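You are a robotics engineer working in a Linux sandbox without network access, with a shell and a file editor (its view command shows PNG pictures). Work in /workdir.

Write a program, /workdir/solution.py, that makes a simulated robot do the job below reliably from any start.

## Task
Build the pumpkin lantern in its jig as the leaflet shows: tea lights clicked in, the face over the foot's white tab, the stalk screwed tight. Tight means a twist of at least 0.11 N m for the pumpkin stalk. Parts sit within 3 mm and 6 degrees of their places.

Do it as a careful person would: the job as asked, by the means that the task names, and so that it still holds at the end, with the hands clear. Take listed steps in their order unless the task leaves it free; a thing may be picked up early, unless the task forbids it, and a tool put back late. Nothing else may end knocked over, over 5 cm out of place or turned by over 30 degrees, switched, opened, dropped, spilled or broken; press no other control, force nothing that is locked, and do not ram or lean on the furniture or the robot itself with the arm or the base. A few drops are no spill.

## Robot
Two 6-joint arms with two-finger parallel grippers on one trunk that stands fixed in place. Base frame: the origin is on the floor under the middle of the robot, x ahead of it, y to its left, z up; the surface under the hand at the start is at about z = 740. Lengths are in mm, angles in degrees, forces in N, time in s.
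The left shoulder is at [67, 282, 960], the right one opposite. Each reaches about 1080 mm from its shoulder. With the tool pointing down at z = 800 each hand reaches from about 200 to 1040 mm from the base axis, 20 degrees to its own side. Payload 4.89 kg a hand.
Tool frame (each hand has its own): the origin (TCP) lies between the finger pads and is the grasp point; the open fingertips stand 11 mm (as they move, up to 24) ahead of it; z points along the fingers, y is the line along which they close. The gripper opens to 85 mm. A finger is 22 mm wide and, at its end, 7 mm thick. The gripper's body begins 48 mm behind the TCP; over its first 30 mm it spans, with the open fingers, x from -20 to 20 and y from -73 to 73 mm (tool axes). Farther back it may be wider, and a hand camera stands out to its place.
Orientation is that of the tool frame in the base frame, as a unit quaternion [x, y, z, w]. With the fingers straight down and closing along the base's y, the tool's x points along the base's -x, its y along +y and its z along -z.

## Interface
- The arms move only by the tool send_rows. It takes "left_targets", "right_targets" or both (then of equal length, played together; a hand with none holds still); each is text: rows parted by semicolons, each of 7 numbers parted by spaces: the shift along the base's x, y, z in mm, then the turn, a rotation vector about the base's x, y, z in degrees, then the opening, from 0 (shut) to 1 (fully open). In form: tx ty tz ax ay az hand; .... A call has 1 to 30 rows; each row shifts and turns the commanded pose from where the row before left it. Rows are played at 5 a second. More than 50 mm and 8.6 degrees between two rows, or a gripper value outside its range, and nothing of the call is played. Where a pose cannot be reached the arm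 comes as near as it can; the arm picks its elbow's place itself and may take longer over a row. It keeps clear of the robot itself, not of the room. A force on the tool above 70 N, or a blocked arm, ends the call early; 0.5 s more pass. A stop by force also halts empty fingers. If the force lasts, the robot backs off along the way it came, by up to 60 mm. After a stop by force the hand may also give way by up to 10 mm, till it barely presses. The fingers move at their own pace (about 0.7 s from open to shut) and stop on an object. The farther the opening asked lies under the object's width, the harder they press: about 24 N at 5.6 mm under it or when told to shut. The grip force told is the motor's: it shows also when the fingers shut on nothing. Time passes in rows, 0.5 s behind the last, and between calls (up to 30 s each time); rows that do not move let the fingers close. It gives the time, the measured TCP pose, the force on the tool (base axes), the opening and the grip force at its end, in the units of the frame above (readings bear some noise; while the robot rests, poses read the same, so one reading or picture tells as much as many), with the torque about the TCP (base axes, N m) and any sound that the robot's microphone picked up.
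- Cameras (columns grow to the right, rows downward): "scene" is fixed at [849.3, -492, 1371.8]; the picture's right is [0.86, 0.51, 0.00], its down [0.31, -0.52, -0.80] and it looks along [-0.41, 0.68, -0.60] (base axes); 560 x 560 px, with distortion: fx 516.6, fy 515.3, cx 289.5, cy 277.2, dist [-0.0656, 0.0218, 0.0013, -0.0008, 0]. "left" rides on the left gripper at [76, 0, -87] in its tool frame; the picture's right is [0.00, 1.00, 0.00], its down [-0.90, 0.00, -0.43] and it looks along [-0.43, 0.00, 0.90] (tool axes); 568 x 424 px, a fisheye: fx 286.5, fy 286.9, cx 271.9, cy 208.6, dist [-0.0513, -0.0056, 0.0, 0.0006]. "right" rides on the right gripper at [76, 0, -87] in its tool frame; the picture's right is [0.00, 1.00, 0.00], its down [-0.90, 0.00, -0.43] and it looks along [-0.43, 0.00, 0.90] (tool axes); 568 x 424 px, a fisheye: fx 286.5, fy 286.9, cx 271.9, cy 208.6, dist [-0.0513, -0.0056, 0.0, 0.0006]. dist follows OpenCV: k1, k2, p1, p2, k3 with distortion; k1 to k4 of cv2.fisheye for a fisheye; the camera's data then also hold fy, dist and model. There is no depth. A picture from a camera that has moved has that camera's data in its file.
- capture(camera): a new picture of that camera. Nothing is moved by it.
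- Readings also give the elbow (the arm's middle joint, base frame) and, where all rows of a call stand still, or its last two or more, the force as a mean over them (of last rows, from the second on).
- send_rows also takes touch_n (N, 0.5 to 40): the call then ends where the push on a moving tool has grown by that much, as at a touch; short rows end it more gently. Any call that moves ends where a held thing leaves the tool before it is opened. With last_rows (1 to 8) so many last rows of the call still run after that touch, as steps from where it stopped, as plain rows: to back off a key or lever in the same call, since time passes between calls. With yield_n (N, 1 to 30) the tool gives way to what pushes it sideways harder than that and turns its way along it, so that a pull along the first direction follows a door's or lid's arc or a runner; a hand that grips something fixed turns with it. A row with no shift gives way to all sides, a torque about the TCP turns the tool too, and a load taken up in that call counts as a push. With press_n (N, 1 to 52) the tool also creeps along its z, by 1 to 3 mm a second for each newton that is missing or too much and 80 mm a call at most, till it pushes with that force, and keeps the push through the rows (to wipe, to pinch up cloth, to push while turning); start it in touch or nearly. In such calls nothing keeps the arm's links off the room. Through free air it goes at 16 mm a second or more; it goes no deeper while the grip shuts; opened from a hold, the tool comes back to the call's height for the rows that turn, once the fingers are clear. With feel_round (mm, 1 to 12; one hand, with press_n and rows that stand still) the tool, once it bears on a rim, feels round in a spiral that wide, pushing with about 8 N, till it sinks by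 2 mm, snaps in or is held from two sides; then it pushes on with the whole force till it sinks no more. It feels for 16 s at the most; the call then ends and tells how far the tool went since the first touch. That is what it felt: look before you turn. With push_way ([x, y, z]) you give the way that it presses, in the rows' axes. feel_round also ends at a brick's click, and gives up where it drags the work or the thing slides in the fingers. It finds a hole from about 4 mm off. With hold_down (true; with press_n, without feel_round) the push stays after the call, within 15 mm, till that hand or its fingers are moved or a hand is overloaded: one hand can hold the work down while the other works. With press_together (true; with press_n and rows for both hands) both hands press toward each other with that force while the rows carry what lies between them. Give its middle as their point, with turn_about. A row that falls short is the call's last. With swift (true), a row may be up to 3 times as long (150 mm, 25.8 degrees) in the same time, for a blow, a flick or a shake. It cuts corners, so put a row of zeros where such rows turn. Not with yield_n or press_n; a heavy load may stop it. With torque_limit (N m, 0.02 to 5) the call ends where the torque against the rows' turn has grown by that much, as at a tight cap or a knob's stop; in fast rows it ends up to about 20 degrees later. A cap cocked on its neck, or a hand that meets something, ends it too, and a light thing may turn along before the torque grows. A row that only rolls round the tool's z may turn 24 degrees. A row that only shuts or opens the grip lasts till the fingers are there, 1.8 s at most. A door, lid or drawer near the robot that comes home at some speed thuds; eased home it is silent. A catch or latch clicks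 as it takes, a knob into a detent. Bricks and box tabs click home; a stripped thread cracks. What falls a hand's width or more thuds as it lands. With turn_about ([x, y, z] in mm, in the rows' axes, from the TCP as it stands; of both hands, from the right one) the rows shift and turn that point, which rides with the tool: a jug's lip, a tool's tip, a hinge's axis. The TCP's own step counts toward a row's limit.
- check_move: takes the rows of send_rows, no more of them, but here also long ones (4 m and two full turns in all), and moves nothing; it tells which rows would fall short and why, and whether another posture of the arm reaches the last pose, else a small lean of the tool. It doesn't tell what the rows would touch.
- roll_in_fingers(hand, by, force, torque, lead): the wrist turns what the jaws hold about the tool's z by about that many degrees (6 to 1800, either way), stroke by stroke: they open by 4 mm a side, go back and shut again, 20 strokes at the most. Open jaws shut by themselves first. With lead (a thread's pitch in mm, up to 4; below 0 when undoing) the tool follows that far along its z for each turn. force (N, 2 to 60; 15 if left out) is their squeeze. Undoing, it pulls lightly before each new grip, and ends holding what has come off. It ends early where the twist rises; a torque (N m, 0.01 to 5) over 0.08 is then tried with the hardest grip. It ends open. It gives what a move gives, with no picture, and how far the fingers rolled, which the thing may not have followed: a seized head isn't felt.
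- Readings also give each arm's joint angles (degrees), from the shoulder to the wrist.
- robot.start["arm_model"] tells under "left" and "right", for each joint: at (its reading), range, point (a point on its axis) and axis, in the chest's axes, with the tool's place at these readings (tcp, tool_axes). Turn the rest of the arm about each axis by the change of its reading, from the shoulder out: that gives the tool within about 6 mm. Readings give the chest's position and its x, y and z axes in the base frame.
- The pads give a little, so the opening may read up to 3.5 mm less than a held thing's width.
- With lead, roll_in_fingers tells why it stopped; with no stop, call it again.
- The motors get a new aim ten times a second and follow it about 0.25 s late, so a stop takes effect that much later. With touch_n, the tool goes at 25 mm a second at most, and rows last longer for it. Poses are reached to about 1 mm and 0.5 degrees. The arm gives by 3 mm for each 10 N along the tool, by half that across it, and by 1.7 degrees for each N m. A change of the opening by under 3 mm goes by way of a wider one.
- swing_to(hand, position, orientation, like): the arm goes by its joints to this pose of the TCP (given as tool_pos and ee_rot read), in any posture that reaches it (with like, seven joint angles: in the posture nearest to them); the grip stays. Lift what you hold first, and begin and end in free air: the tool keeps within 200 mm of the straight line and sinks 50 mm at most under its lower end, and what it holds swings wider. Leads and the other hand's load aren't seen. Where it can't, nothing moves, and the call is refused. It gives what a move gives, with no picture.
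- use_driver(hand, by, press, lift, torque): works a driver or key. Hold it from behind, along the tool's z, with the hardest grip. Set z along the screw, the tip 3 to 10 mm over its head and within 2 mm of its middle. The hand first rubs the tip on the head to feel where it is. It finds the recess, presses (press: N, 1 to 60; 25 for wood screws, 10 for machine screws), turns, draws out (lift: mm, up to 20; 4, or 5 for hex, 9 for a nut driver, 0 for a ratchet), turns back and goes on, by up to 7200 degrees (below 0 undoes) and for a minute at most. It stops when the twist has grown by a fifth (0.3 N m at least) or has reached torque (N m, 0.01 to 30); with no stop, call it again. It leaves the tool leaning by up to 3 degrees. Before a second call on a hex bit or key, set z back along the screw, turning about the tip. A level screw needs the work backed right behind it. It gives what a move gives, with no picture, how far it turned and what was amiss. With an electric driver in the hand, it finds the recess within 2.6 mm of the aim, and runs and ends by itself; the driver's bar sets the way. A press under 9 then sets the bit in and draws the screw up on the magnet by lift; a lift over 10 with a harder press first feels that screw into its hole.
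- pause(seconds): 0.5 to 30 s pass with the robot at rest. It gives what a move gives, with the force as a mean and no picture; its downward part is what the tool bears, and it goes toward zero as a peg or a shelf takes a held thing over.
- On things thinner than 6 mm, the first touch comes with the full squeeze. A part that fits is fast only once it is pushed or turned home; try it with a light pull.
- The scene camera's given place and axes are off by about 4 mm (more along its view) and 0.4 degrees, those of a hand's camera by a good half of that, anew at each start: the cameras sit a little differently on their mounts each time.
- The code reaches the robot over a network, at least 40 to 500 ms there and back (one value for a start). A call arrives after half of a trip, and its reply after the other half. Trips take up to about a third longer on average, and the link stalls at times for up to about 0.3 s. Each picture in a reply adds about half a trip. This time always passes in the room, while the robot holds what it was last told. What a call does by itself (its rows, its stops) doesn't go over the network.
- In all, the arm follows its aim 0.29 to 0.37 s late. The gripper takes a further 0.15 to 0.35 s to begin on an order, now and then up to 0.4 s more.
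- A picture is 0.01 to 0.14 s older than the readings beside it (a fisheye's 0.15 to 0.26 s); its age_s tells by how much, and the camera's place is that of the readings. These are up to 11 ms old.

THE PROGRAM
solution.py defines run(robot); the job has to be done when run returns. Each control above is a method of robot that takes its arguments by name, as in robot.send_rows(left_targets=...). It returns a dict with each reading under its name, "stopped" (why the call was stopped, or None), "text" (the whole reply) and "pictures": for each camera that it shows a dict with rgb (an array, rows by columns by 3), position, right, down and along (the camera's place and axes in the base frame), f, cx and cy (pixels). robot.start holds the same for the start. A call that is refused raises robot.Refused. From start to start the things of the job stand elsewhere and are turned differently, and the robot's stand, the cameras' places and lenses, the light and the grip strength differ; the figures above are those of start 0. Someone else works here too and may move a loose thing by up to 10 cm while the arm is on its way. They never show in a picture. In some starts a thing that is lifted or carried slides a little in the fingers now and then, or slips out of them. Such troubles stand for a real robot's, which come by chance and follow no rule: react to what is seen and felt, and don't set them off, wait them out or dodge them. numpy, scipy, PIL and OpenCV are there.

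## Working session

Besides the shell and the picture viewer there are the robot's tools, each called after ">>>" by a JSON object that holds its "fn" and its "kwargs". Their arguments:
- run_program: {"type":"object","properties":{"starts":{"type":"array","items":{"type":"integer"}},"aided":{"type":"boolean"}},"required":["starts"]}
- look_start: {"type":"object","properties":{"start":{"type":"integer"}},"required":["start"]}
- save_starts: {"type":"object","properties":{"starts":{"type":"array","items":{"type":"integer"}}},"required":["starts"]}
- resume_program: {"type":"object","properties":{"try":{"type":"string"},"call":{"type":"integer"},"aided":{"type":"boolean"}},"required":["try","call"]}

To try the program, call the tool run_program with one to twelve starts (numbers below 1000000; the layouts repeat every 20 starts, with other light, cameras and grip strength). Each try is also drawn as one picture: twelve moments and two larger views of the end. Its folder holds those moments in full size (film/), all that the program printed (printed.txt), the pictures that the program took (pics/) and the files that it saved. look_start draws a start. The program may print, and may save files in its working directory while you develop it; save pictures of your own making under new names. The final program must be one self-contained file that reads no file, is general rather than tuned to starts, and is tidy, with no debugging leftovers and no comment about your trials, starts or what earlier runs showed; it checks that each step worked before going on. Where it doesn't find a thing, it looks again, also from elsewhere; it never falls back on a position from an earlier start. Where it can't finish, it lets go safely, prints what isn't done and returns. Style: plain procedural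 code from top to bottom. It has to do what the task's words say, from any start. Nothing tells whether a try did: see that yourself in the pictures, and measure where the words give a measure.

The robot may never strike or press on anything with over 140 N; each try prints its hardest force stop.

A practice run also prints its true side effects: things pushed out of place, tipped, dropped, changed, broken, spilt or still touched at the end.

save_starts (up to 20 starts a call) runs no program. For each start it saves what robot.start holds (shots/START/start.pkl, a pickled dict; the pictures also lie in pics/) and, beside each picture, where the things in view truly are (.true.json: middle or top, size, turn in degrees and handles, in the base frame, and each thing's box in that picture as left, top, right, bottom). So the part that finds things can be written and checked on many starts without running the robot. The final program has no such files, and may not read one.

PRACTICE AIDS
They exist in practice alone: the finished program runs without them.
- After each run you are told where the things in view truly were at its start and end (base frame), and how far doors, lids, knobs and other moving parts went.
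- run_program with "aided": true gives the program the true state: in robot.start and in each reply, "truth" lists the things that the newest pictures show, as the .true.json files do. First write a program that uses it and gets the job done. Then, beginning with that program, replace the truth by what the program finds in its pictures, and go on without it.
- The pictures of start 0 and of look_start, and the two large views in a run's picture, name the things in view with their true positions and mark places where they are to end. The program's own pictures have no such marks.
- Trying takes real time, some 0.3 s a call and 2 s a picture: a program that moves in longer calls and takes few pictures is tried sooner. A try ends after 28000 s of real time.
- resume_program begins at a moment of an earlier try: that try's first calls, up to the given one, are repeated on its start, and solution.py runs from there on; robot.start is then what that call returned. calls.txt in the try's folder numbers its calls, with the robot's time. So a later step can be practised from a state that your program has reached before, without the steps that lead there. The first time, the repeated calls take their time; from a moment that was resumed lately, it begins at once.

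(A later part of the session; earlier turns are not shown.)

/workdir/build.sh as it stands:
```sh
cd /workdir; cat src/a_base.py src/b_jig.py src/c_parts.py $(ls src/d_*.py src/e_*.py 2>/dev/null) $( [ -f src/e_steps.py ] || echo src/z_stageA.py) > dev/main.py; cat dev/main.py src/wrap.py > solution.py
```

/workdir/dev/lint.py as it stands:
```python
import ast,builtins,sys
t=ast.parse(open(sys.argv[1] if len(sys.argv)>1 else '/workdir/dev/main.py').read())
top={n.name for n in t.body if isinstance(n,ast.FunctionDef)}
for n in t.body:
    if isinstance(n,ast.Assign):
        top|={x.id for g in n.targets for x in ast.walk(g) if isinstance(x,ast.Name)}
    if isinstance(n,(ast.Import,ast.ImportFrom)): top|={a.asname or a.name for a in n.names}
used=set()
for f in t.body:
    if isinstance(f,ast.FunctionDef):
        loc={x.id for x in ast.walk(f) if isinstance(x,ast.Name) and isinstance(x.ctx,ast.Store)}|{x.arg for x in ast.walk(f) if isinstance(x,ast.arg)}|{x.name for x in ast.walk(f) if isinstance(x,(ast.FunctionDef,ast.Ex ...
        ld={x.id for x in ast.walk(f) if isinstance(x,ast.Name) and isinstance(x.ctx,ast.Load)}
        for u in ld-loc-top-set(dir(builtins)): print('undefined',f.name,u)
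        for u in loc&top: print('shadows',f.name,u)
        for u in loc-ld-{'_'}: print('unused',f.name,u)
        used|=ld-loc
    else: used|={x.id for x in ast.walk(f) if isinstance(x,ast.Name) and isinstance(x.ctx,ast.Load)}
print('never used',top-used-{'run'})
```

```bash
cd /workdir && cat src/b_jig.py src/c_parts.py
```

```text
# ---------------------------------------------------------------- the jig and the foot

SOCKET_X = 25.1
POST_TOP = 136.0


def board_outline(eye):
    sides = []
    for yaw, (x, y) in zip((0, 90, 180, 270), ((75, 80), (80, 75)) * 2):
        if eye @ heading(yaw) < x - 5:
            sides.append(turned_outline(line((x, 5 - y, 6.5), (x, y - 5, 6.5), BLUE, 4), yaw))
    return np.vstack(sides)


def label_outline(eye):
    corners = np.array([(10.2, -74.2, 18.6), (10.2, -63.8, 18.6), (-10.2, -63.8, 18.6), (-10.2, -74.2, 18.6)])
    return np.vstack([line(0.85 * a + 0.15 * b, 0.15 * a + 0.85 * b, -WHITE, 1.2)
                      for a, b in zip(corners, np.roll(corners, -1, 0))])


def foot_outline(eye):
    edges = [label_outline(eye), flanks(3.3, 70, 120, WHITE, eye)]
    for yaw in (0, 90, 180, 270):
        if eye @ heading(yaw) < 50:
            edges += [turned_outline(line((52.8, y, 13.8), (52.8, y + 22, 13.8), RED), yaw) for y in (-42, 20)]
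    return np.vstack(edges)


def covered_foot_outline(eye):
    return np.vstack([label_outline(eye), flanks(3.8, 126, 135, RED, eye),
                      arc(3.4, POST_TOP, RED, bearing(eye) + 180, 60, spacing=0.7)])


def pads_outline(eye):
    """The edges of the fully open finger pads, in the tool frame."""
    half, tip = 42.5, 9.1
    pad = np.vstack([line((11.7, half + 1, tip), (11.7, half + 6, tip), ANY), line((9.7, half, tip), (-8.3, half, tip), ANY, 3),
                     line((-10.3, half, tip - 4), (-10.3, half, tip - 30), ANY, 4)])
    return np.vstack([pad, pad * [1, -1, 1, 1, -1, 1, 1, 1, 1]])


def jig_pattern(yaw, pitch):
    """The jig from above, in the logarithms of its colours over the cloth's."""
    steps = np.arange(-96, 96.1, pitch)
    x, y, _ = np.moveaxis(grid(steps, steps) @ turn(z=yaw), -1, 0)
    pattern = np.zeros(x.shape + (3,), np.float32)
    pattern[(abs(x) < 77) & (abs(y) < 77)] = -0.2, -0.45, -0.6
    pattern[(abs(x) < 53) & (abs(y) < 53)] = -1.2, -1.15, -1.0
    return cv2.GaussianBlur(pattern, (0, 0), 2.5 / pitch)


def match_jig(view, middle, half, pitch):
    """The best match of the jig's pattern in a square of the table: its score and its pose but for quarter turns."""
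    steps = np.arange(-half, half + 0.1, pitch)
    pixels = project(view, grid(middle[0] + steps, middle[1] + steps, TABLE + 12))
    plan = np.log(sample(cv2.GaussianBlur(view["rgb"], (0, 0), 0.7), pixels) + 15)
    valid = sample(view["valid"], pixels).astype(np.float32)
    best = 0.0, None
    for yaw in np.arange(0, 90, 1.5 * pitch):
        pattern = jig_pattern(yaw, pitch)
        scores = cv2.matchTemplate(plan, pattern, cv2.TM_CCOEFF_NORMED)
        scores *= cv2.matchTemplate(valid, np.ones(pattern.shape[:2], np.float32), cv2.TM_CCORR) > 0.8 * pattern[..., 0].size
        _, score, _, (column, row) = cv2.minMaxLoc(scores)
        if score > best[0]:
            best = score, flat_pose(middle[0] + steps[column] + 96, middle[1] + steps[row] + 96, yaw)
    return best


def tab_contrast(view, jig):
    """How much lighter the place of the white label is than the black tab on both sides of it."""
    blue = sample(view["rgb"], project(view, carried(jig, grid(np.arange(-20, 20.1), np.arange(-71, -65.0), 18.4))))[..., 2]
    across = np.log(blue.mean(0) + 15)
    return across[16:25].mean() - max(across[:12].min(), across[-12:].min())


def with_tab(view, guess):
    """The jig's pose if the view clearly shows it near the guess, white tab and all; else None."""
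    score, jig = match_jig(view, guess[:2, 3], 160, 2)
    if score < 0.75:
        return None
    jig = max((jig @ flat_pose(0, 0, yaw, 0) for yaw in (0, 90, 180, 270)), key=lambda pose: tab_contrast(view, pose))
    return jig if tab_contrast(view, jig) > 0.4 else None


def facing(position):
    """The yaw at which the camera is on the robot's side of the hand."""
    return bearing(position - shoulder())


def look_beside(jig):
    position = jig[:3, 3] + turn(z=facing(jig[:3, 3])) @ (-50, -120, SURVEY_Z - TABLE)
    return look_from(position, facing(position))


def find_jig():
    """Finds the jig roughly: in the first pictures, from closer by, or else by a scan of the table."""
    views = [make_view(picture) for picture in state["robot"].start["pictures"].values()]
    scan = [np.array([x, y, SURVEY_Z + 30]) for x, y in ((550, -100), (450, -350), (750, -200), (350, -150))]
    for viewpoint in [None] + scan:
        if viewpoint is not None:
            views = [look_from(viewpoint, facing(viewpoint))]
        matches = [(*match_jig(view, (650, 0), 600, 4), view) for view in views]
        for score, guess, view in sorted(matches, key=lambda match: -match[0]):
            if score > 0.65 and apart(guess, make_pose(shoulder())) < 950:
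                jig = with_tab(view, guess)
                if jig is None:
                    jig = with_tab(look_beside(guess), guess)
                if jig is not None:
                    return jig
    raise RuntimeError("the jig was not found")


def survey(jig):
    """Pictures of the table on both sides of the jig and in front of it, with the hand turned about."""
    views = [look_beside(jig)]
    for x, y, change in ((-150, -110, 0), (-40, -130, 70), (110, -170, -20), (270, -110, 0), (200, 30, -60), (60, 0, -130)):
        position = carried(jig, (x, y, SURVEY_Z - TABLE))
        views.append(look_from(position, yaw_of(jig) + 90 + change))
    return views


def mount_pose(numbers):
    return make_pose(numbers[:3], turn(*numbers[3:6]))


def calibrate(rough, views):
    """Fits the hand camera's mount together with the poses of the jig and of the foot in it."""
    def board_pose(numbers):
        return flat_pose(*numbers[6:9])

    def foot_pose(numbers):
        return board_pose(numbers) @ flat_pose(*numbers[9:12], z=0)

    def seen(view, outline_from, pose_from):
        return view, outline_from, lambda numbers: inverse(view["mounted"] @ mount_pose(numbers)) @ pose_from(numbers)

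    jig = next((pose for pose in (with_tab(view, rough) for view in views) if pose is not None), rough)
    start = [0] * 6 + [*jig[:2, 3], yaw_of(jig), 0, 0, 0]
    sightings = [seen(view, *pair) for view in views for pair in ((board_outline, board_pose), (foot_outline, foot_pose))]
    sightings += [seen(dict(view, valid=np.ones_like(view["valid"])), pads_outline, lambda _, pose=view["tool"]: pose) for view in views]
    numbers, share = fit_outlines(sightings, start, [3] * 3 + [0.5] * 3 + [5, 5, 3, 0.5, 0.5, 0.5], (10, 8, 6, 4, 3, 2, 2))
    if share < 0.6:
        raise RuntimeError("the jig could not be measured")
    state["mount"] = mount_pose(numbers)
    for view in views:
        view["pose"] = view["mounted"] @ state["mount"]
    print("mount", np.round(numbers, 2).tolist(), round(share, 2))  # DEV
    return foot_pose(numbers)


# ---------------------------------------------------------------- the parts

def cylinder_outline(radius, low, high, colour, eye):
    spread = np.degrees(np.arccos(min(1.0, radius / np.hypot(*eye[:2]))))
    edges = [arc(radius, high, colour, bearing(eye) + 180, 180 - spread), flanks(radius, low + 1, high - 1, colour, eye)]
    return np.vstack(edges + [arc(radius, low, colour, bearing(eye), spread)] * int(spread > 10))


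def flame_outline(eye, radius=4.3, stretch=np.array([1, 1, 1.6]), middle=26.5 * UP):
    """The flame is an upright egg: a ball's outline, stretched."""
    sight = (eye - middle) / stretch
    ball = make_pose(rotation=turn(z=bearing(sight)) @ turn(y=np.degrees(np.arccos(sight[2] / np.linalg.norm(sight)))))
    ring = arc(radius, 0, BLUE, 0, 110, spacing=0.8)
    return np.hstack([carried(ball, ring[:, :3]) * stretch + middle, carried(ball, ring[:, 3:6]) * stretch, ring[:, 6:]])


def tea_light_outline(eye):
    return np.vstack([cylinder_outline(18, 0, 20, ANY, eye), arc(18, 20, ANY, bearing(eye), 60, spacing=3), flame_outline(eye)])


def shell_outline(eye):
    return arc(26, 93, ANY)


def lid_outline(eye):
    return np.vstack([cylinder_outline(29, 5, 15, ANY, eye), arc(4.5, 15, ANY, spacing=1)])


def collar_outline(eye):
    side = np.array([(12.5, 5.7, 1.5), (15, 6.8, 1.5), (18, 6.8, 1.5), (20, 5.8, 1.5), (27.6, 0, 1.5)])
    corners = np.vstack([side * [1, -1, 1], side[-2::-1]])
    leaf = np.vstack([line(a, b, RED) for a, b in zip(corners, corners[1:])])
    return np.vstack([turned_outline(leaf, yaw) for yaw in range(0, 360, 72)] + [arc(4.6, 9, ANY, spacing=1.5)])


def stalk_outline(eye):
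    return cylinder_outline(12.5, 0, 32, WHITE, eye)


# width: across the place where it is gripped. grip: the fingertips' height above its underside.
# ledge: the height of what lies under the fingertips. lean: the hand's lean while it is put in.
# slack: a touch within this height of its seat is the seat, since any rim is higher.
# chamfer: a touch within this height of its seat is on a slope, down which a push slides it.
# marks: (colour, height, inner radius, outer radius, whether the colour is there or absent).
PARTS = {
    "tea light": dict(radius=18, width=36, grip=6.5, ledge=0, lean=12, slack=3.2, chamfer=5.7, outline=tea_light_outline,
                      marks=[("flame", 27, 0, 3, True), ("white", 20, 9, 16, True), ("flame", 20, 9, 30, False)]),
    "shell": dict(radius=68, width=57.5, grip=82, ledge=80, lean=0, slack=5, chamfer=0, outline=shell_outline,
                  marks=[("orange", 55, 32, 58, True), ("orange", 40, 72, 84, False)]),
    "lid": dict(radius=29, width=57, grip=6.5, ledge=0, lean=0, slack=3, chamfer=0, outline=lid_outline,
                marks=[("orange", 15, 8, 27, True), ("orange", 12, 32, 42, False)]),
    "collar": dict(radius=28, width=22, grip=4, ledge=2, lean=0, slack=3.5, chamfer=0, outline=collar_outline,
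                   marks=[("green", 3, 7, 16, True), ("green", 2, 28, 38, False)]),
    "stalk": dict(radius=13, width=25, grip=12, ledge=0, lean=0, slack=1.2, chamfer=3.3, outline=stalk_outline,
                  marks=[("brown", 16, 0, 11, True), ("brown", 16, 17, 28, False)]),
}


def ramp(values, zero, one):
    return np.clip((values - zero) / (one - zero), 0, 1)


def colour_maps(view):
    """For each colour of interest, how much each pixel looks like it, judged against the cloth."""
    if "maps" not in view:
        pixels = view["rgb"][view["valid"] > 0][::7]
        cloth = np.median(pixels[pixels[:, 1] > 0.7 * np.percentile(pixels[:, 1], 90)], axis=0)
        red, green, blue = np.moveaxis(cv2.GaussianBlur(view["rgb"], (0, 0), 0.7) / cloth + 0.01, -1, 0)
        warm, yellow = (red - green) / (red + green), (green - blue) / (green + blue)
        view["maps"] = {
            "orange": ramp(warm, 0.13, 0.2) * ramp(red, 0.4, 0.6),
            "green": ramp(warm, -0.04, -0.1),
            "brown": ramp(warm, 0.02, 0.06) * ramp(warm, 0.3, 0.24) * ramp(green, 0.72, 0.58),
            "flame": ramp(yellow, 0.04, 0.12) * ramp(warm, 0, 0.03) * ramp(warm, 0.2, 0.15) * ramp(green, 0.3, 0.45),
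            "white": ramp(yellow, 0, -0.025) * ramp(green, 0.4, 0.6),
            "cloth": ramp(abs(warm), 0.05, 0.035) * ramp(yellow, -0.035, -0.02) * ramp(yellow, 0.08, 0.06) * ramp(green, 0.4, 0.5),
        }
        view["maps"]["cloth"] = cv2.morphologyEx(view["maps"]["cloth"], cv2.MORPH_CLOSE, np.ones((7, 7)))
    return view["maps"]


def colour_at(views, colour, points):
    """How much each view shows the colour at a two-dimensional array of points; NaN where it doesn't see them."""
    layers = []
    for view in views:
        pixels = project(view, points)
        layers.append(np.where(sample(view["valid"], pixels), sample(colour_maps(view)[colour], pixels), np.nan))
    return np.array(layers)


def candidates(name, views, middle, half, pitch=2.0):
    """The places in a square of the table whose colours match the part best."""
    steps = np.arange(-half - 90, half + 90.1, pitch)
    score = 1.0
    for colour, z, inner, outer, present in PARTS[name]["marks"]:
        layers = colour_at(views, colour, grid(middle[0] + steps, middle[1] + steps, TABLE + z))
        if present:
            agreed = np.nansum(layers, 0) / np.maximum(np.isfinite(layers).sum(0), 1)
        else:
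            agreed = 1 - np.nan_to_num(np.fmin.reduce(layers), nan=0.5)
        distance = pitch * np.hypot(*(np.indices([2 * int(outer / pitch) + 1] * 2) - int(outer / pitch)))
        ring = (distance >= inner) & (distance <= outer)
        score = score * cv2.filter2D(agreed, -1, ring / ring.sum())
    peaks = (score == ndimage.maximum_filter(score, int(30 / pitch))) & (score > 0.3)
    peaks &= np.maximum.outer(abs(steps), abs(steps)) <= half
    rows, columns = np.nonzero(peaks)
    order = np.argsort(-score[rows, columns])[:6]
    return [(score[rows[i], columns[i]], flat_pose(middle[0] + steps[columns[i]], middle[1] + steps[rows[i]])) for i in order]


def leaf_yaw(views, pose):
    angles = np.arange(0, 360, 3.0)
    ring = np.array([radius * heading(angles) + [0, 0, 2] for radius in (18, 20, 22, 24)])
    green = np.nan_to_num(colour_at(views, "green", carried(pose, ring)), nan=0.3).mean((0, 1))
    return yaw_of(pose) + bearing(green @ heading(5 * angles)) / 5


def fit_upright(name, views, guess, reaches=(5, 3, 2, 2)):
    """Refines the pose of a part that stands upright at the guess's height; also gives how well it fits."""
    def pose_from(numbers):
        return flat_pose(*numbers, z=guess[2, 3])

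    yaw = leaf_yaw(views, guess) if name == "collar" else yaw_of(guess)
    sightings = [sighting(view, PARTS[name]["outline"], pose_from) for view in views]
    numbers, share = fit_outlines(sightings, [*guess[:2, 3], yaw], (4, 4, 4 if name == "collar" else 1e-3), reaches)
    return pose_from(numbers), share


def openness(views, points):
    """For each point, from 0 to 1: whether some view sees the bare cloth through it."""
    return np.nan_to_num(np.fmax.reduce(colour_at(views, "cloth", points)), nan=0.0)


def on_cloth(name, views, pose):
    ring = np.array([(PARTS[name]["radius"] + gap) * heading(np.arange(0, 360, 10.0)) for gap in (12, 20, 28)])
    return openness(views, ring + pose[:3, 3]).mean()


def find_parts(name, views, middle, half):
    """The poses of such parts standing on the table within a square, the surest first."""
    least_score, least_share = {"shell": (0.8, 0.55), "tea light": (0.4, 0.52)}.get(name, (0.4, 0.72))
    found = []
    for score, guess in candidates(name, views, middle, half):
        pose, share = fit_upright(name, views, guess)
        print("   cand", name, np.round(pose[:2, 3], 1), round(score, 2), round(share, 2), round(on_cloth(name, views, pose), 2)) if score * share > 0.3 else 0  # DEV
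        if score > least_score and share > least_share and apart(pose, state["foot"]) > 80 and on_cloth(name, views, pose) > 0.25:
            found.append((score * share, pose))
    return [pose for _, pose in sorted(found, key=lambda entry: -entry[0])]


def face_yaw(views, shell):
    """The shell's yaw, from its dark eyes, nose and mouth, and how well they match."""
    angles, heights = np.meshgrid(np.arange(-180, 180, 0.5), np.arange(36, 72.0))
    radii = 67 * np.sqrt(1 - ((heights - 36) / 49.5) ** 2)
    points = radii[..., None] * heading(angles) + heights[..., None] * UP
    normals = points * [1, 1, 0] / 67 ** 2 + (heights[..., None] - 36) * UP / 49.5 ** 2
    points = points + shell[:3, 3]
    dark, weight = np.zeros(angles.shape), np.zeros(angles.shape)
    for view in views:
        sight = view["pose"][:3, 3] - points
        frontal = (sight * normals).sum(-1) / np.linalg.norm(sight, axis=-1) / np.linalg.norm(normals, axis=-1)
        pixels = project(view, points)
        trust = ramp(frontal, 0.15, 0.8) ** 2 * sample(view["valid"], pixels)
        if trust.sum() > 100:
            red = sample(view["rgb"], pixels)[..., 0]
            dark += trust * ramp(red / np.median(red[trust > 0]), 0.85, 0.4)
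            weight += trust
    seen = (weight > 0.01).astype(float)
    dark /= np.maximum(weight, 1e-6)
    eyes = (heights >= 50) & (abs(abs(angles) - 18) < 9 * (65.5 - heights) / 15.5)
    nose = (heights >= 38) & (abs(angles) < 4 * (47 - heights) / 9)
    pattern = ndimage.gaussian_filter((eyes | nose).astype(float), (1, 2))

    def round_sum(image, mask):
        return np.fft.irfft((np.fft.rfft(image) * np.conj(np.fft.rfft(np.fft.ifftshift(mask, 1)))).sum(0))

    overlap = round_sum(dark * seen, pattern)
    energy = round_sum(seen * dark ** 2, abs(angles) < 60) * np.maximum(round_sum(seen, pattern ** 2), 0.8 * (pattern ** 2).sum())
    match = overlap / np.sqrt(energy + 100)
    return angles[0, np.argmax(match)] + 90, match.max()
```

```bash
cd /workdir && cat src/d_handle.py src/e_steps.py
```

```text
# ---------------------------------------------------------------- finding a part and taking it up

def look_at(position, side, distance, z=1000.0):
    """A picture of a place on the table, with the camera off to that side of it."""
    return look_from(np.append(position[:2], z) + distance * heading(side), side + 180)


def nearest(poses, place):
    return min(poses, key=lambda pose: apart(pose, place))


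def locate(name, expected):
    """Finds a part on the table, near its last known place or else anywhere. Gives its pose and the views."""
    foot = state["foot"]
    if expected is not None:
        place, near_side = expected[:3, 3], facing(expected[:3, 3]) + 180
        views = [look_at(place, near_side + side, 75) for side in (40, -40)]
        found = find_parts(name, views, place, 30)
        if found and apart(found[0], expected) < 5:
            return found[0], views
        print(f"The {name} is not where it was; looking around.")
        views += [look_at(place, near_side + side, 110, SURVEY_Z) for side in (-70, 70)]
        found = find_parts(name, views, place, 200)
        if found:
            state["survey"] = []
            return nearest(found, expected), views
    state["survey"] = views = survey(foot)
    found = find_parts(name, views, foot[:3, 3], 500)
    if not found:
        raise RuntimeError(f"the {name} was not found standing on the table")
    return found[0], views


def with_face(shell, views):
    """The shell's pose with its true yaw; looks at its other sides if the views don't show the face."""
    views = list(views)
    yaw, match = face_yaw(views, shell)
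    for side in (115, -115):
        if match < 0.75:
            views.append(look_at(shell[:3, 3], facing(shell[:3, 3]) + 180 + side, 80, SURVEY_Z))
            yaw, match = face_yaw(views, shell)
    print("   face", yaw, round(match, 2))  # DEV
    return flat_pose(*shell[:2, 3], yaw)


def approach_width(name):
    return PARTS[name]["width"] + 17


def hand_points(width):
    """Points a little outside the open hand, in the tool frame."""
    half, tip = width / 2, fingertip(width)
    section = [(half + 2, tip), (half + 11, tip), (half + 17, tip - 14), (half + 28, tip - 34), (78, -55), (78, -85)]
    points = [(x, side * y, z) for y, z in section for x in (-16, 0, 16) for side in (-1, 1)]
    points += [(x, y, z) for x, z in ((-60, -80), (62, -80), (82, -80), (104, -84), (104, -116)) for y in (-18, 0, 18)]
    return np.array(points, float)


def grasp_pose(name, part, yaw, lean):
    """The tool's pose for gripping an upright part, with a leaning finger's low corner clear of the ledge."""
    spec = PARTS[name]
    pose = hand_pose(part[:3, 3] + spec["grip"] * UP, yaw, lean)
    room = (spec["grip"] - spec["ledge"] - 1) / max(np.sin(np.radians(abs(lean))), 1e-6)
    return make_pose(carried(pose, (np.sign(lean) * max(0, 11 - room), 0, -fingertip(spec["width"]))), pose[:3, :3])


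def workable(pose, z=TRAVEL_Z):
    return reachable(pose) and reachable(above(pose, z))


def carry_height(name):
    return TRAVEL_Z + 45 * (name == "shell")


def choose_grasp(name, part, views, seat):
    """The grasp that keeps the hand farthest from other things, and whether the part can be put in with it."""
    spec, options = PARTS[name], []
    for lean in (spec["lean"], 8, -8, 16, -16, 24, -24, 32, -32):
        for change in range(-160, 161, 10):
            pose = grasp_pose(name, part, facing(part[:3, 3]) + change, lean)
            direct = lean == spec["lean"] and seating_pose(name, seat, inverse(pose) @ part) is not None
            if workable(pose, carry_height(name)):
                options.append((pose, direct, abs(change) / 200 + (0 if direct else 4 + abs(lean) / 8)))
    if not options:
        raise RuntimeError(f"the {name} is out of reach")
    points = np.array([carried(pose, hand_points(approach_width(name))) for pose, _, _ in options])
    fresh = openness(views, points)
    ever = np.maximum(fresh, openness(state["survey"] or views, points))
    beside = np.linalg.norm(points[..., :2] - part[:2, 3], axis=-1) > spec["radius"] + 6
    low = points[..., 2] < TABLE + 45
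    costs = (beside * np.where(low, 1 - fresh, 0.8 * (1 - ever) + 0.05 * (1 - fresh))).sum(1) + [cost for _, _, cost in options]
    print("   grasp", name, "cost", round(costs.min(), 2), "yaw", round(yaw_of(options[np.argmin(costs)][0])), "direct", options[np.argmin(costs)][1])  # DEV
    return options[np.argmin(costs)][:2]


def holding(name):
    return state["opening"] == 0 and abs(grip_width() - PARTS[name]["width"]) < 4


def let_go(name):
    set_opening(approach_width(name) - 5)
    rise()


def grasp(name, part, pose):
    """Grips the part with about that tool pose. Gives the part's pose in the tool frame, or None."""
    state["opening"] = approach_width(name)
    travel(pose)
    if move(shifted(pose, 50 * UP), step=5, touch_n=5):
        return None
    play([[0.0] * 6])
    seen, share = fit_upright(name, [look()], part, (8, 5, 3, 2, 2))
    print("   hover", np.round(seen[:2, 3], 2), round(share, 2))  # DEV
    if share < 0.45 or apart(seen, part) > 6:
        return None
    pose = shifted(pose, seen[:3, 3] - part[:3, 3])
    settle(shifted(pose, 36 * UP), within=1.0)
    if move(pose, step=4, touch_n=4):
        return None
    settle(pose, within=0.5)
    set_opening(0)
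    if not holding(name):
        let_go(name)
        return None
    across = tool()[:3, 1] * [1, 1, 0]
    centred = shifted(seen, across * (across @ (tool()[:3, 3] - seen[:3, 3])))
    gripped, share = fit_upright(name, [look()], centred, (4, 3, 2, 2))
    print("   gripped", np.round(inverse(tool())[:3, :3] @ (gripped - centred)[:3, 3], 2), round(share, 2), "w", grip_width(), np.round((inverse(tool()) @ gripped)[:3, 3], 2))  # DEV
    if share > 0.55 and apart(gripped, centred) < 2:
        centred = shifted(centred, (gripped - centred)[:3, 3])
    return inverse(tool()) @ centred


def fit_slide(name, view, held):
    """How far the held part is down and turned in the fingers, and how well that fits the picture."""
    seen = sighting(view, PARTS[name]["outline"], lambda numbers: view["tool"] @ held @ flat_pose(*numbers[:3], z=-numbers[3]))
    yaws = (0, -12, 12, -24, 24) if name == "collar" else (0,)
    spread = (0.05, 0.05, 5 if name == "collar" else 1e-3, 3)
    fits = [fit_outlines([seen], (0, 0, yaw, down), spread, (3, 2, 2)) for yaw in yaws for down in (0, 3, 6, 9)]
    numbers, share = max(fits, key=lambda fit: fit[1])
    return numbers[2], numbers[3], share


def check_hold(name, held):
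    """The part's pose in the fingers now, or None if it has ridden up, hangs askew or can't be made out."""
    view = look()
    if name == "tea light":
        hide(view, carried(state["foot"], [5 * heading(angle) + z * UP for angle in range(0, 360, 45) for z in (22, POST_TOP)]))
    turned, down, share = fit_slide(name, view, held)
    print("   hold", round(turned, 1), round(down, 1), round(share, 2), "w", grip_width())  # DEV
    if share < 0.45 or down < -2:
        return None
    return held @ flat_pose(0, 0, turned * (abs(turned) > 3), -down * (abs(down) > 1.5))


def carry(name, goal):
    """Carries the held part to the tool pose. False if it has left the fingers."""
    stopped = move(above(tool(), carry_height(name)), above(goal, carry_height(name)), goal, step=30)
    if stopped:
        play([[0.0] * 6] * 4)
        if holding(name):
            raise RuntimeError(f"the arm was stopped while carrying the {name}")
    return holding(name)


def free_spot(name, views, near):
    """A bare place on the table where the hand can grip the part from above."""
    steps = np.arange(-260, 260.1, 5)
    points = grid(near[0, 3] + steps, near[1, 3] + steps, TABLE + 3)
    room = 5 * ndimage.distance_transform_edt(np.pad(openness(views, points) > 0.3, 1))[1:-1, 1:-1]
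    reach = np.linalg.norm(points[..., :2] - shoulder()[:2], axis=-1)
    score = np.minimum(room - PARTS[name]["radius"], 60) - 0.05 * np.linalg.norm(points - near[:3, 3], axis=-1)
    score[(reach < 330) | (reach > 830)] = -np.inf
    return flat_pose(*points.reshape(-1, 3)[np.argmax(score), :2])


def put_down(name, held, spot):
    """Stands the held part on the table at the spot and lets go. Gives where it is then expected."""
    goals = [spot @ flat_pose(0, 0, yaw, 0) @ inverse(held) for yaw in range(0, 360, 10)]
    goals = [goal for goal in goals if workable(goal, carry_height(name))] or goals
    goal = min(goals, key=lambda pose: abs(wrapped(yaw_of(pose) - yaw_of(tool()))))
    if carry(name, shifted(goal, 45 * UP)):
        move(shifted(goal, 8 * UP), step=4, touch_n=3) or move(shifted(goal, -12 * UP), step=1, touch_n=3)
    if not holding(name):
        print(f"The {name} slipped out of the fingers.")
    place = at_height(tool() @ held, TABLE)
    let_go(name)
    return place


# ---------------------------------------------------------------- putting the parts in

SEARCH = [radius * heading(360.0 * k / count) for radius, count in ((0, 1), (0.9, 6), (1.8, 9), (2.7, 12)) for k in range(count)]
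STALK_ENTRY = 132.0
STALK_SEAT = 125.0
THREAD_PITCH = 1.25
TIGHT_TORQUE = 0.18


def seating_pose(name, seat, held):
    """The tool's pose that brings the held part onto its seat, or None if there is none within reach."""
    if name == "shell":
        yaws = [0]
    elif name == "collar":
        yaws = range(0, 360, 72)
    else:
        yaws = range(0, 360, 4)
    goals = [seat @ flat_pose(0, 0, yaw, 0) @ inverse(held) for yaw in yaws]
    if name == "tea light":
        outward = bearing(seat[:3, 3] - state["foot"][:3, 3])
        goals = sorted(goals, key=lambda pose: abs(wrapped(yaw_of(pose) - outward)))[:7]
    else:
        goals = sorted(goals, key=lambda pose: abs(arm_posture(pose)[1] + 155 * (name == "stalk")))
    return next((goal for goal in goals if workable(goal, carry_height(name))), None)


def lower_into(name, goal, held):
    """Lowers the held part till it is seated. Where it meets a rim, lifts it a little and tries beside."""
    seat = goal @ held
    stuck_at, tried, offset, middle = np.inf, 0, np.zeros(3), np.zeros(3)
    for hop in range(45):
        move(shifted(goal, offset - 4 * UP), step=0.8, touch_n=2.5)
        gap = tool()[2, 3] - goal[2, 3]
        print("   lower", np.round(offset[:2], 1), "off", np.round((tool() - goal)[:3, 3], 2), state["heard"])  # DEV
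        if PARTS[name]["slack"] <= gap < PARTS[name]["chamfer"]:
            move(shifted(tool(), -9 * UP), step=0.6, touch_n=7)
            gap = tool()[2, 3] - goal[2, 3]
            print("   nudge off", np.round((tool() - goal)[:3, 3], 2), state["heard"])  # DEV
        if not holding(name):
            return False
        if gap < PARTS[name]["slack"] or "snap" in state["heard"]:
            return True
        if hop % 4 == 1:
            held = check_hold(name, held)
            if held is None:
                return False
            slide = (seat @ inverse(held) - goal)[:3, 3]
            goal, gap = seat @ inverse(held), gap - slide[2]
            if np.linalg.norm(slide) > 1:
                stuck_at, offset = np.inf, np.zeros(3)
        if gap < stuck_at - 3:
            stuck_at, tried, middle = gap, 0, offset
        tried += 1
        if tried == len(SEARCH):
            break
        move(shifted(tool(), 2 * UP))
        offset = middle + SEARCH[tried]
        settle(shifted(goal, offset + (gap + 2) * UP), within=0.4)
    return False


def click_in(seat):
    """Grips the tea light higher up, clear of the socket's rim, and pushes it down till it has clicked."""
    width = PARTS["tea light"]["width"]
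    for force in (8, 12, 16):
        set_opening(width + 10)
        settle(at_height(tool(), seat[2, 3] + 13 + fingertip(width)), within=0.6)
        set_opening(0)
        move(shifted(tool(), -8 * UP), step=0.6, touch_n=force)
        print("   click", round(tool()[2, 3] - seat[2, 3] - fingertip(width), 1), state["heard"])  # DEV
        if "snap" in state["heard"]:
            return
    raise RuntimeError("the tea light did not click in")


def start_thread():
    """Presses the stalk onto the post and turns it, gripping anew, till the thread has drawn it down."""
    start, sunk = tool(), 0.0
    for stroke in range(4):
        if stroke:
            set_opening(PARTS["stalk"]["width"] + 10)
            settle(shifted(start, -sunk * UP), within=0.4)
            set_opening(0)
        if not holding("stalk"):
            return None
        play([[0.0] * 6] * 3, press_n=5)
        before = tool()[2, 3]
        angle = 160 - arm_posture(tool())[1]
        play([[0, 0, 0, 0, 0, -angle / 28]] * 28, press_n=5, torque_limit=TIGHT_TORQUE)
        sunk += before - tool()[2, 3]
        print("   stroke", round(angle), "touch", round(before - start[2, 3], 2), "sank", round(before - tool()[2, 3], 2), state["reading"]["stopped"])  # DEV
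        if sunk > 1.5:
            return sunk
    return None


def tighten(bottom):
    """Turns the stalk down its thread, from that height of its underside, till it is tight on the collar."""
    set_opening(PARTS["stalk"]["width"] + 10)
    for _ in range(6):
        axis = at_height(state["foot"], TABLE + max(bottom - 3, STALK_SEAT))
        settle(grasp_pose("stalk", axis, facing(axis[:3, 3]), 0))
        state["reading"] = state["robot"].roll_in_fingers(hand="right", by=1440, force=15, torque=TIGHT_TORQUE, lead=THREAD_PITCH)
        state["aim"] = tool()[:3, 3]
        bottom -= THREAD_PITCH * state["reading"].get("fingers rolled", 0) / 360
        print("   rolled", state["reading"].get("fingers rolled"), round(bottom, 1), state["reading"]["stopped"], state["reading"].get("heard"))  # DEV
        if "torque" in (state["reading"]["stopped"] or "") and bottom < STALK_SEAT + 1.5:
            return
    raise RuntimeError("the stalk did not come tight")


def inspect(covered):
    """A picture from the tab's side. The foot has play in the jig, so its pose is measured anew."""
    foot = state["foot"]
    view = look_at(foot[:3, 3], yaw_of(foot) - 90, 150 if covered else 70, 960.0)
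    seen = sighting(view, covered_foot_outline if covered else foot_outline, lambda numbers: flat_pose(*numbers))
    numbers, share = fit_outlines([seen], [*foot[:2, 3], yaw_of(foot)], (1, 1, 1), (4, 3, 2, 2))
    print("   foot", np.round(numbers, 2), round(share, 2))  # DEV
    if share > 0.6:
        state["foot"] = flat_pose(*numbers)
    return view


def seen_turn(name, seat, view):
    """By how much a part on its seat is turned from where it belongs, or None if it isn't seen there."""
    seat = state["foot"] @ seat
    pose, share = fit_upright(name, [view], seat)
    turned = 0.0
    if name == "shell":
        turned = wrapped(face_yaw([view], pose)[0] - yaw_of(seat))
    elif name == "collar":
        turned = wrapped(yaw_of(pose) - yaw_of(seat), 72)
    print("   sits", name, np.round((inverse(seat) @ pose)[:2, 3], 2), round(share, 2), "turned", round(turned, 1))  # DEV
    return turned if share > 0.45 and apart(pose, seat) < 5 else None


def straighten(name, pose, angle):
    """Grips a seated part as it was let go, and turns it about the post. Gives the tool's new pose."""
    state["opening"] = approach_width(name)
    travel(pose)
    if move(shifted(pose, 5 * UP), step=4, touch_n=4) or not settle(pose):
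        return pose
    set_opening(0)
    if holding(name):
        turned = make_pose(tool()[:3, 3], turn(z=angle) @ tool()[:3, :3])
        move(shifted(tool(), 1.5 * UP), shifted(turned, 1.5 * UP))
        move(shifted(turned, -4 * UP), step=0.6, touch_n=3)
        pose = tool()
    let_go(name)
    return pose


def check_seated(name, seat):
    """Lets go of a part that was put in, looks at it, and turns it true if it is askew."""
    pose = tool()
    let_go(name)
    for attempt in range(4):
        turned = seen_turn(name, seat, inspect(covered=name != "tea light"))
        if turned is not None and abs(turned) < 2 + attempt:
            return True
        if turned is not None and attempt < 3:
            pose = straighten(name, pose, -turned)
    return False


def put_in(name, seat, held):
    """Takes the held part to its seat and puts it in. False if it is still in the hand, or lost."""
    entry = {"tea light": 12, "shell": 34}.get(name, TABLE + POST_TOP + 8 - seat[2, 3])
    if not carry(name, at_height(seating_pose(name, seat, held), carry_height(name))):
        return False
    held = check_hold(name, held)
    goal = None if held is None else seating_pose(name, seat, held)
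    if goal is None:
        return False
    state["heard"] = ""
    settle(above(shifted(goal, entry * UP), carry_height(name) - 15), within=1.0)
    if move(shifted(goal, entry * UP), step=5, touch_n=4) or not settle(shifted(goal, entry * UP)):
        return False
    if not lower_into(name, goal, held):
        return False
    if name == "stalk":
        sunk = start_thread()
        if sunk is not None:
            tighten(STALK_ENTRY - sunk)
        return sunk is not None
    if name == "tea light":
        click_in(seat)
    else:
        move(shifted(tool(), -8 * UP), step=0.6, touch_n=4)
    print("   home", np.round((tool() - goal)[:3, 3], 2), state["heard"])  # DEV
    return True


def build_step(name, seat, expected):
    """Fetches a part and puts it in; the seat is its pose in the foot's frame."""
    for _ in range(8):
        print(name, "t", state["reading"]["t"])  # DEV
        part, views = locate(name, expected)
        if name == "shell":
            part = with_face(part, views + state["survey"])
        expected = part
        pose, direct = choose_grasp(name, part, views, state["foot"] @ seat)
        held = grasp(name, part, pose)
        if held is None:
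            continue
        state["load"] = name, held, part
        if not direct:
            expected = put_down(name, held, free_spot(name, views, part))
            continue
        if put_in(name, state["foot"] @ seat, held):
            if check_seated(name, at_height(seat, STALK_SEAT) if name == "stalk" else seat):
                return
            raise RuntimeError(f"the {name} does not sit right")
        if holding(name):
            expected = put_down(name, held, part)
        else:
            print(f"The {name} slipped out of the fingers.")
    raise RuntimeError(f"the {name} could not be put in")


STEPS = [("tea light", flat_pose(SOCKET_X, 0, z=16)), ("tea light", flat_pose(-SOCKET_X, 0, z=16)),
         ("shell", flat_pose(0, 0, z=14)), ("lid", flat_pose(0, 0, z=101)),
         ("collar", flat_pose(0, 0, z=116)), ("stalk", flat_pose(0, 0, z=STALK_ENTRY))]


def set_up():
    """Finds the jig, makes room, calibrates the camera and gives the places of the parts in sight."""
    jig = find_jig()
    park_left_arm(jig)
    state["survey"] = survey(jig)
    state["foot"] = calibrate(jig, state["survey"])
    return {name: find_parts(name, state["survey"], jig[:3, 3], 500) for name in PARTS}


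def withdraw():
    """Stands what the hand still holds back on the table, and lifts the hand clear."""
    try:
        if state["load"] and holding(state["load"][0]):
            put_down(*state["load"])
        move(above(tool(), SURVEY_Z))
    except (RuntimeError, state["robot"].Refused) as trouble:
        print(f"The hand could not be cleared: {trouble}.")


def run(robot):
    state.update(robot=robot, reading=robot.start, opening=FULL_OPENING, mount=np.eye(4), heard="", load=None)
    state.update(aim=tool()[:3, 3], obstacles=[(tool("left")[:3, 3], 200)])
    done = 0
    try:
        places = set_up()
        for name, seat in STEPS:
            build_step(name, seat, places[name].pop(0) if places[name] else None)
            done += 1
        print("The lantern is built.")
    except (RuntimeError, robot.Refused) as trouble:
        print(f"Stopped: {trouble}. Not done: {', '.join(name for name, _ in STEPS[done:])}.")
    withdraw()
```

```bash
cd /workdir && sed -i 's/"tea light": dict(radius=18, width=36, grip=6.5, ledge=0, lean=12, slack=3.2,/"tea light": dict(radius=18, width=36, grip=7.3, ledge=0, lean=12, slack=3.7,/' src/c_parts.py && grep -n '"tea light": dict' src/c_parts.py && cat > final.sh <<'EOF'
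cd /workdir; sh build.sh; grep -v '# DEV$' dev/main.py > solution.py; python3 dev/lint.py solution.py; grep -c DEV solution.py; wc -l solution.py
EOF
sh final.sh; cat dev/st.py
```

```text
46:    "tea light": dict(radius=18, width=36, grip=7.3, ledge=0, lean=12, slack=3.7, chamfer=5.7, outline=tea_light_outline,
unused label_outline eye
unused pads_outline eye
unused shell_outline eye
unused collar_outline eye
never used set()
0
1165 solution.py
import sys,glob,re,numpy as np
for run in sorted(glob.glob(sys.argv[1])):
    txt=open(run+'/out.txt').read(); parts=re.split(r'\n(?=[\w ]+ t \d)',txt); o=[]
    for p in parts[1:]:
        nm=p[:3]; c=re.search(r'cost ([\d.]+)',p); h=re.search(r'hover .*\] ([\d.]+)',p); s=nm
        if 'not where' in p: s+='?'
        if c and float(c.group(1))>3 : s+=' c%.0f'%float(c.group(1))
        if 'direct False' in p: s+=' fetch'
        if h and float(h.group(1))<0.7: s+=' h'+h.group(1)
        n=p.count('   lower'); s+=' L%d'%n if n>2 else ''
        hs=[float(x) for x in re.findall(r'hold \S+ \S+ ([\d.]+)',p)]
        if hs and min(hs)<0.58: s+=' hold%.2f'%min(hs)
        dn=[float(x) for x in re.findall(r'hold \S+ (\S+) ',p)]
        if dn and max(np.abs(dn))>1.5: s+=' dn%.1f'%max(dn,key=abs)
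        ss=re.findall(r'sits .*\[(.*)\] ([\d.]+) turned (\S+)',p)
        for a,b,t in ss:
            d=np.hypot(*map(float,a.split()))
            if d>2 or float(b)<0.62 or abs(float(t))>=2: s+=' sit(%.1f,%s,%s)'%(d,b,t)
        if 'slipped' in p: s+=' SLIP'
        if not ss: s+=' -'
        o.append(s)
    mv=open(run+'/moves.txt').read()
    print(run[-7:],' | '.join(x for x in o if len(x)>3),'LEANT' if 'leant' in mv else '',set(re.findall(r"'heard': '?([^'}]*)",mv))-{'snap'} or '', set(re.findall(r"stopped in row \d+ \(\w+ hand\): (?!the force on the tool changed|the held)([^;{]{0,50})",mv)) or '')
```

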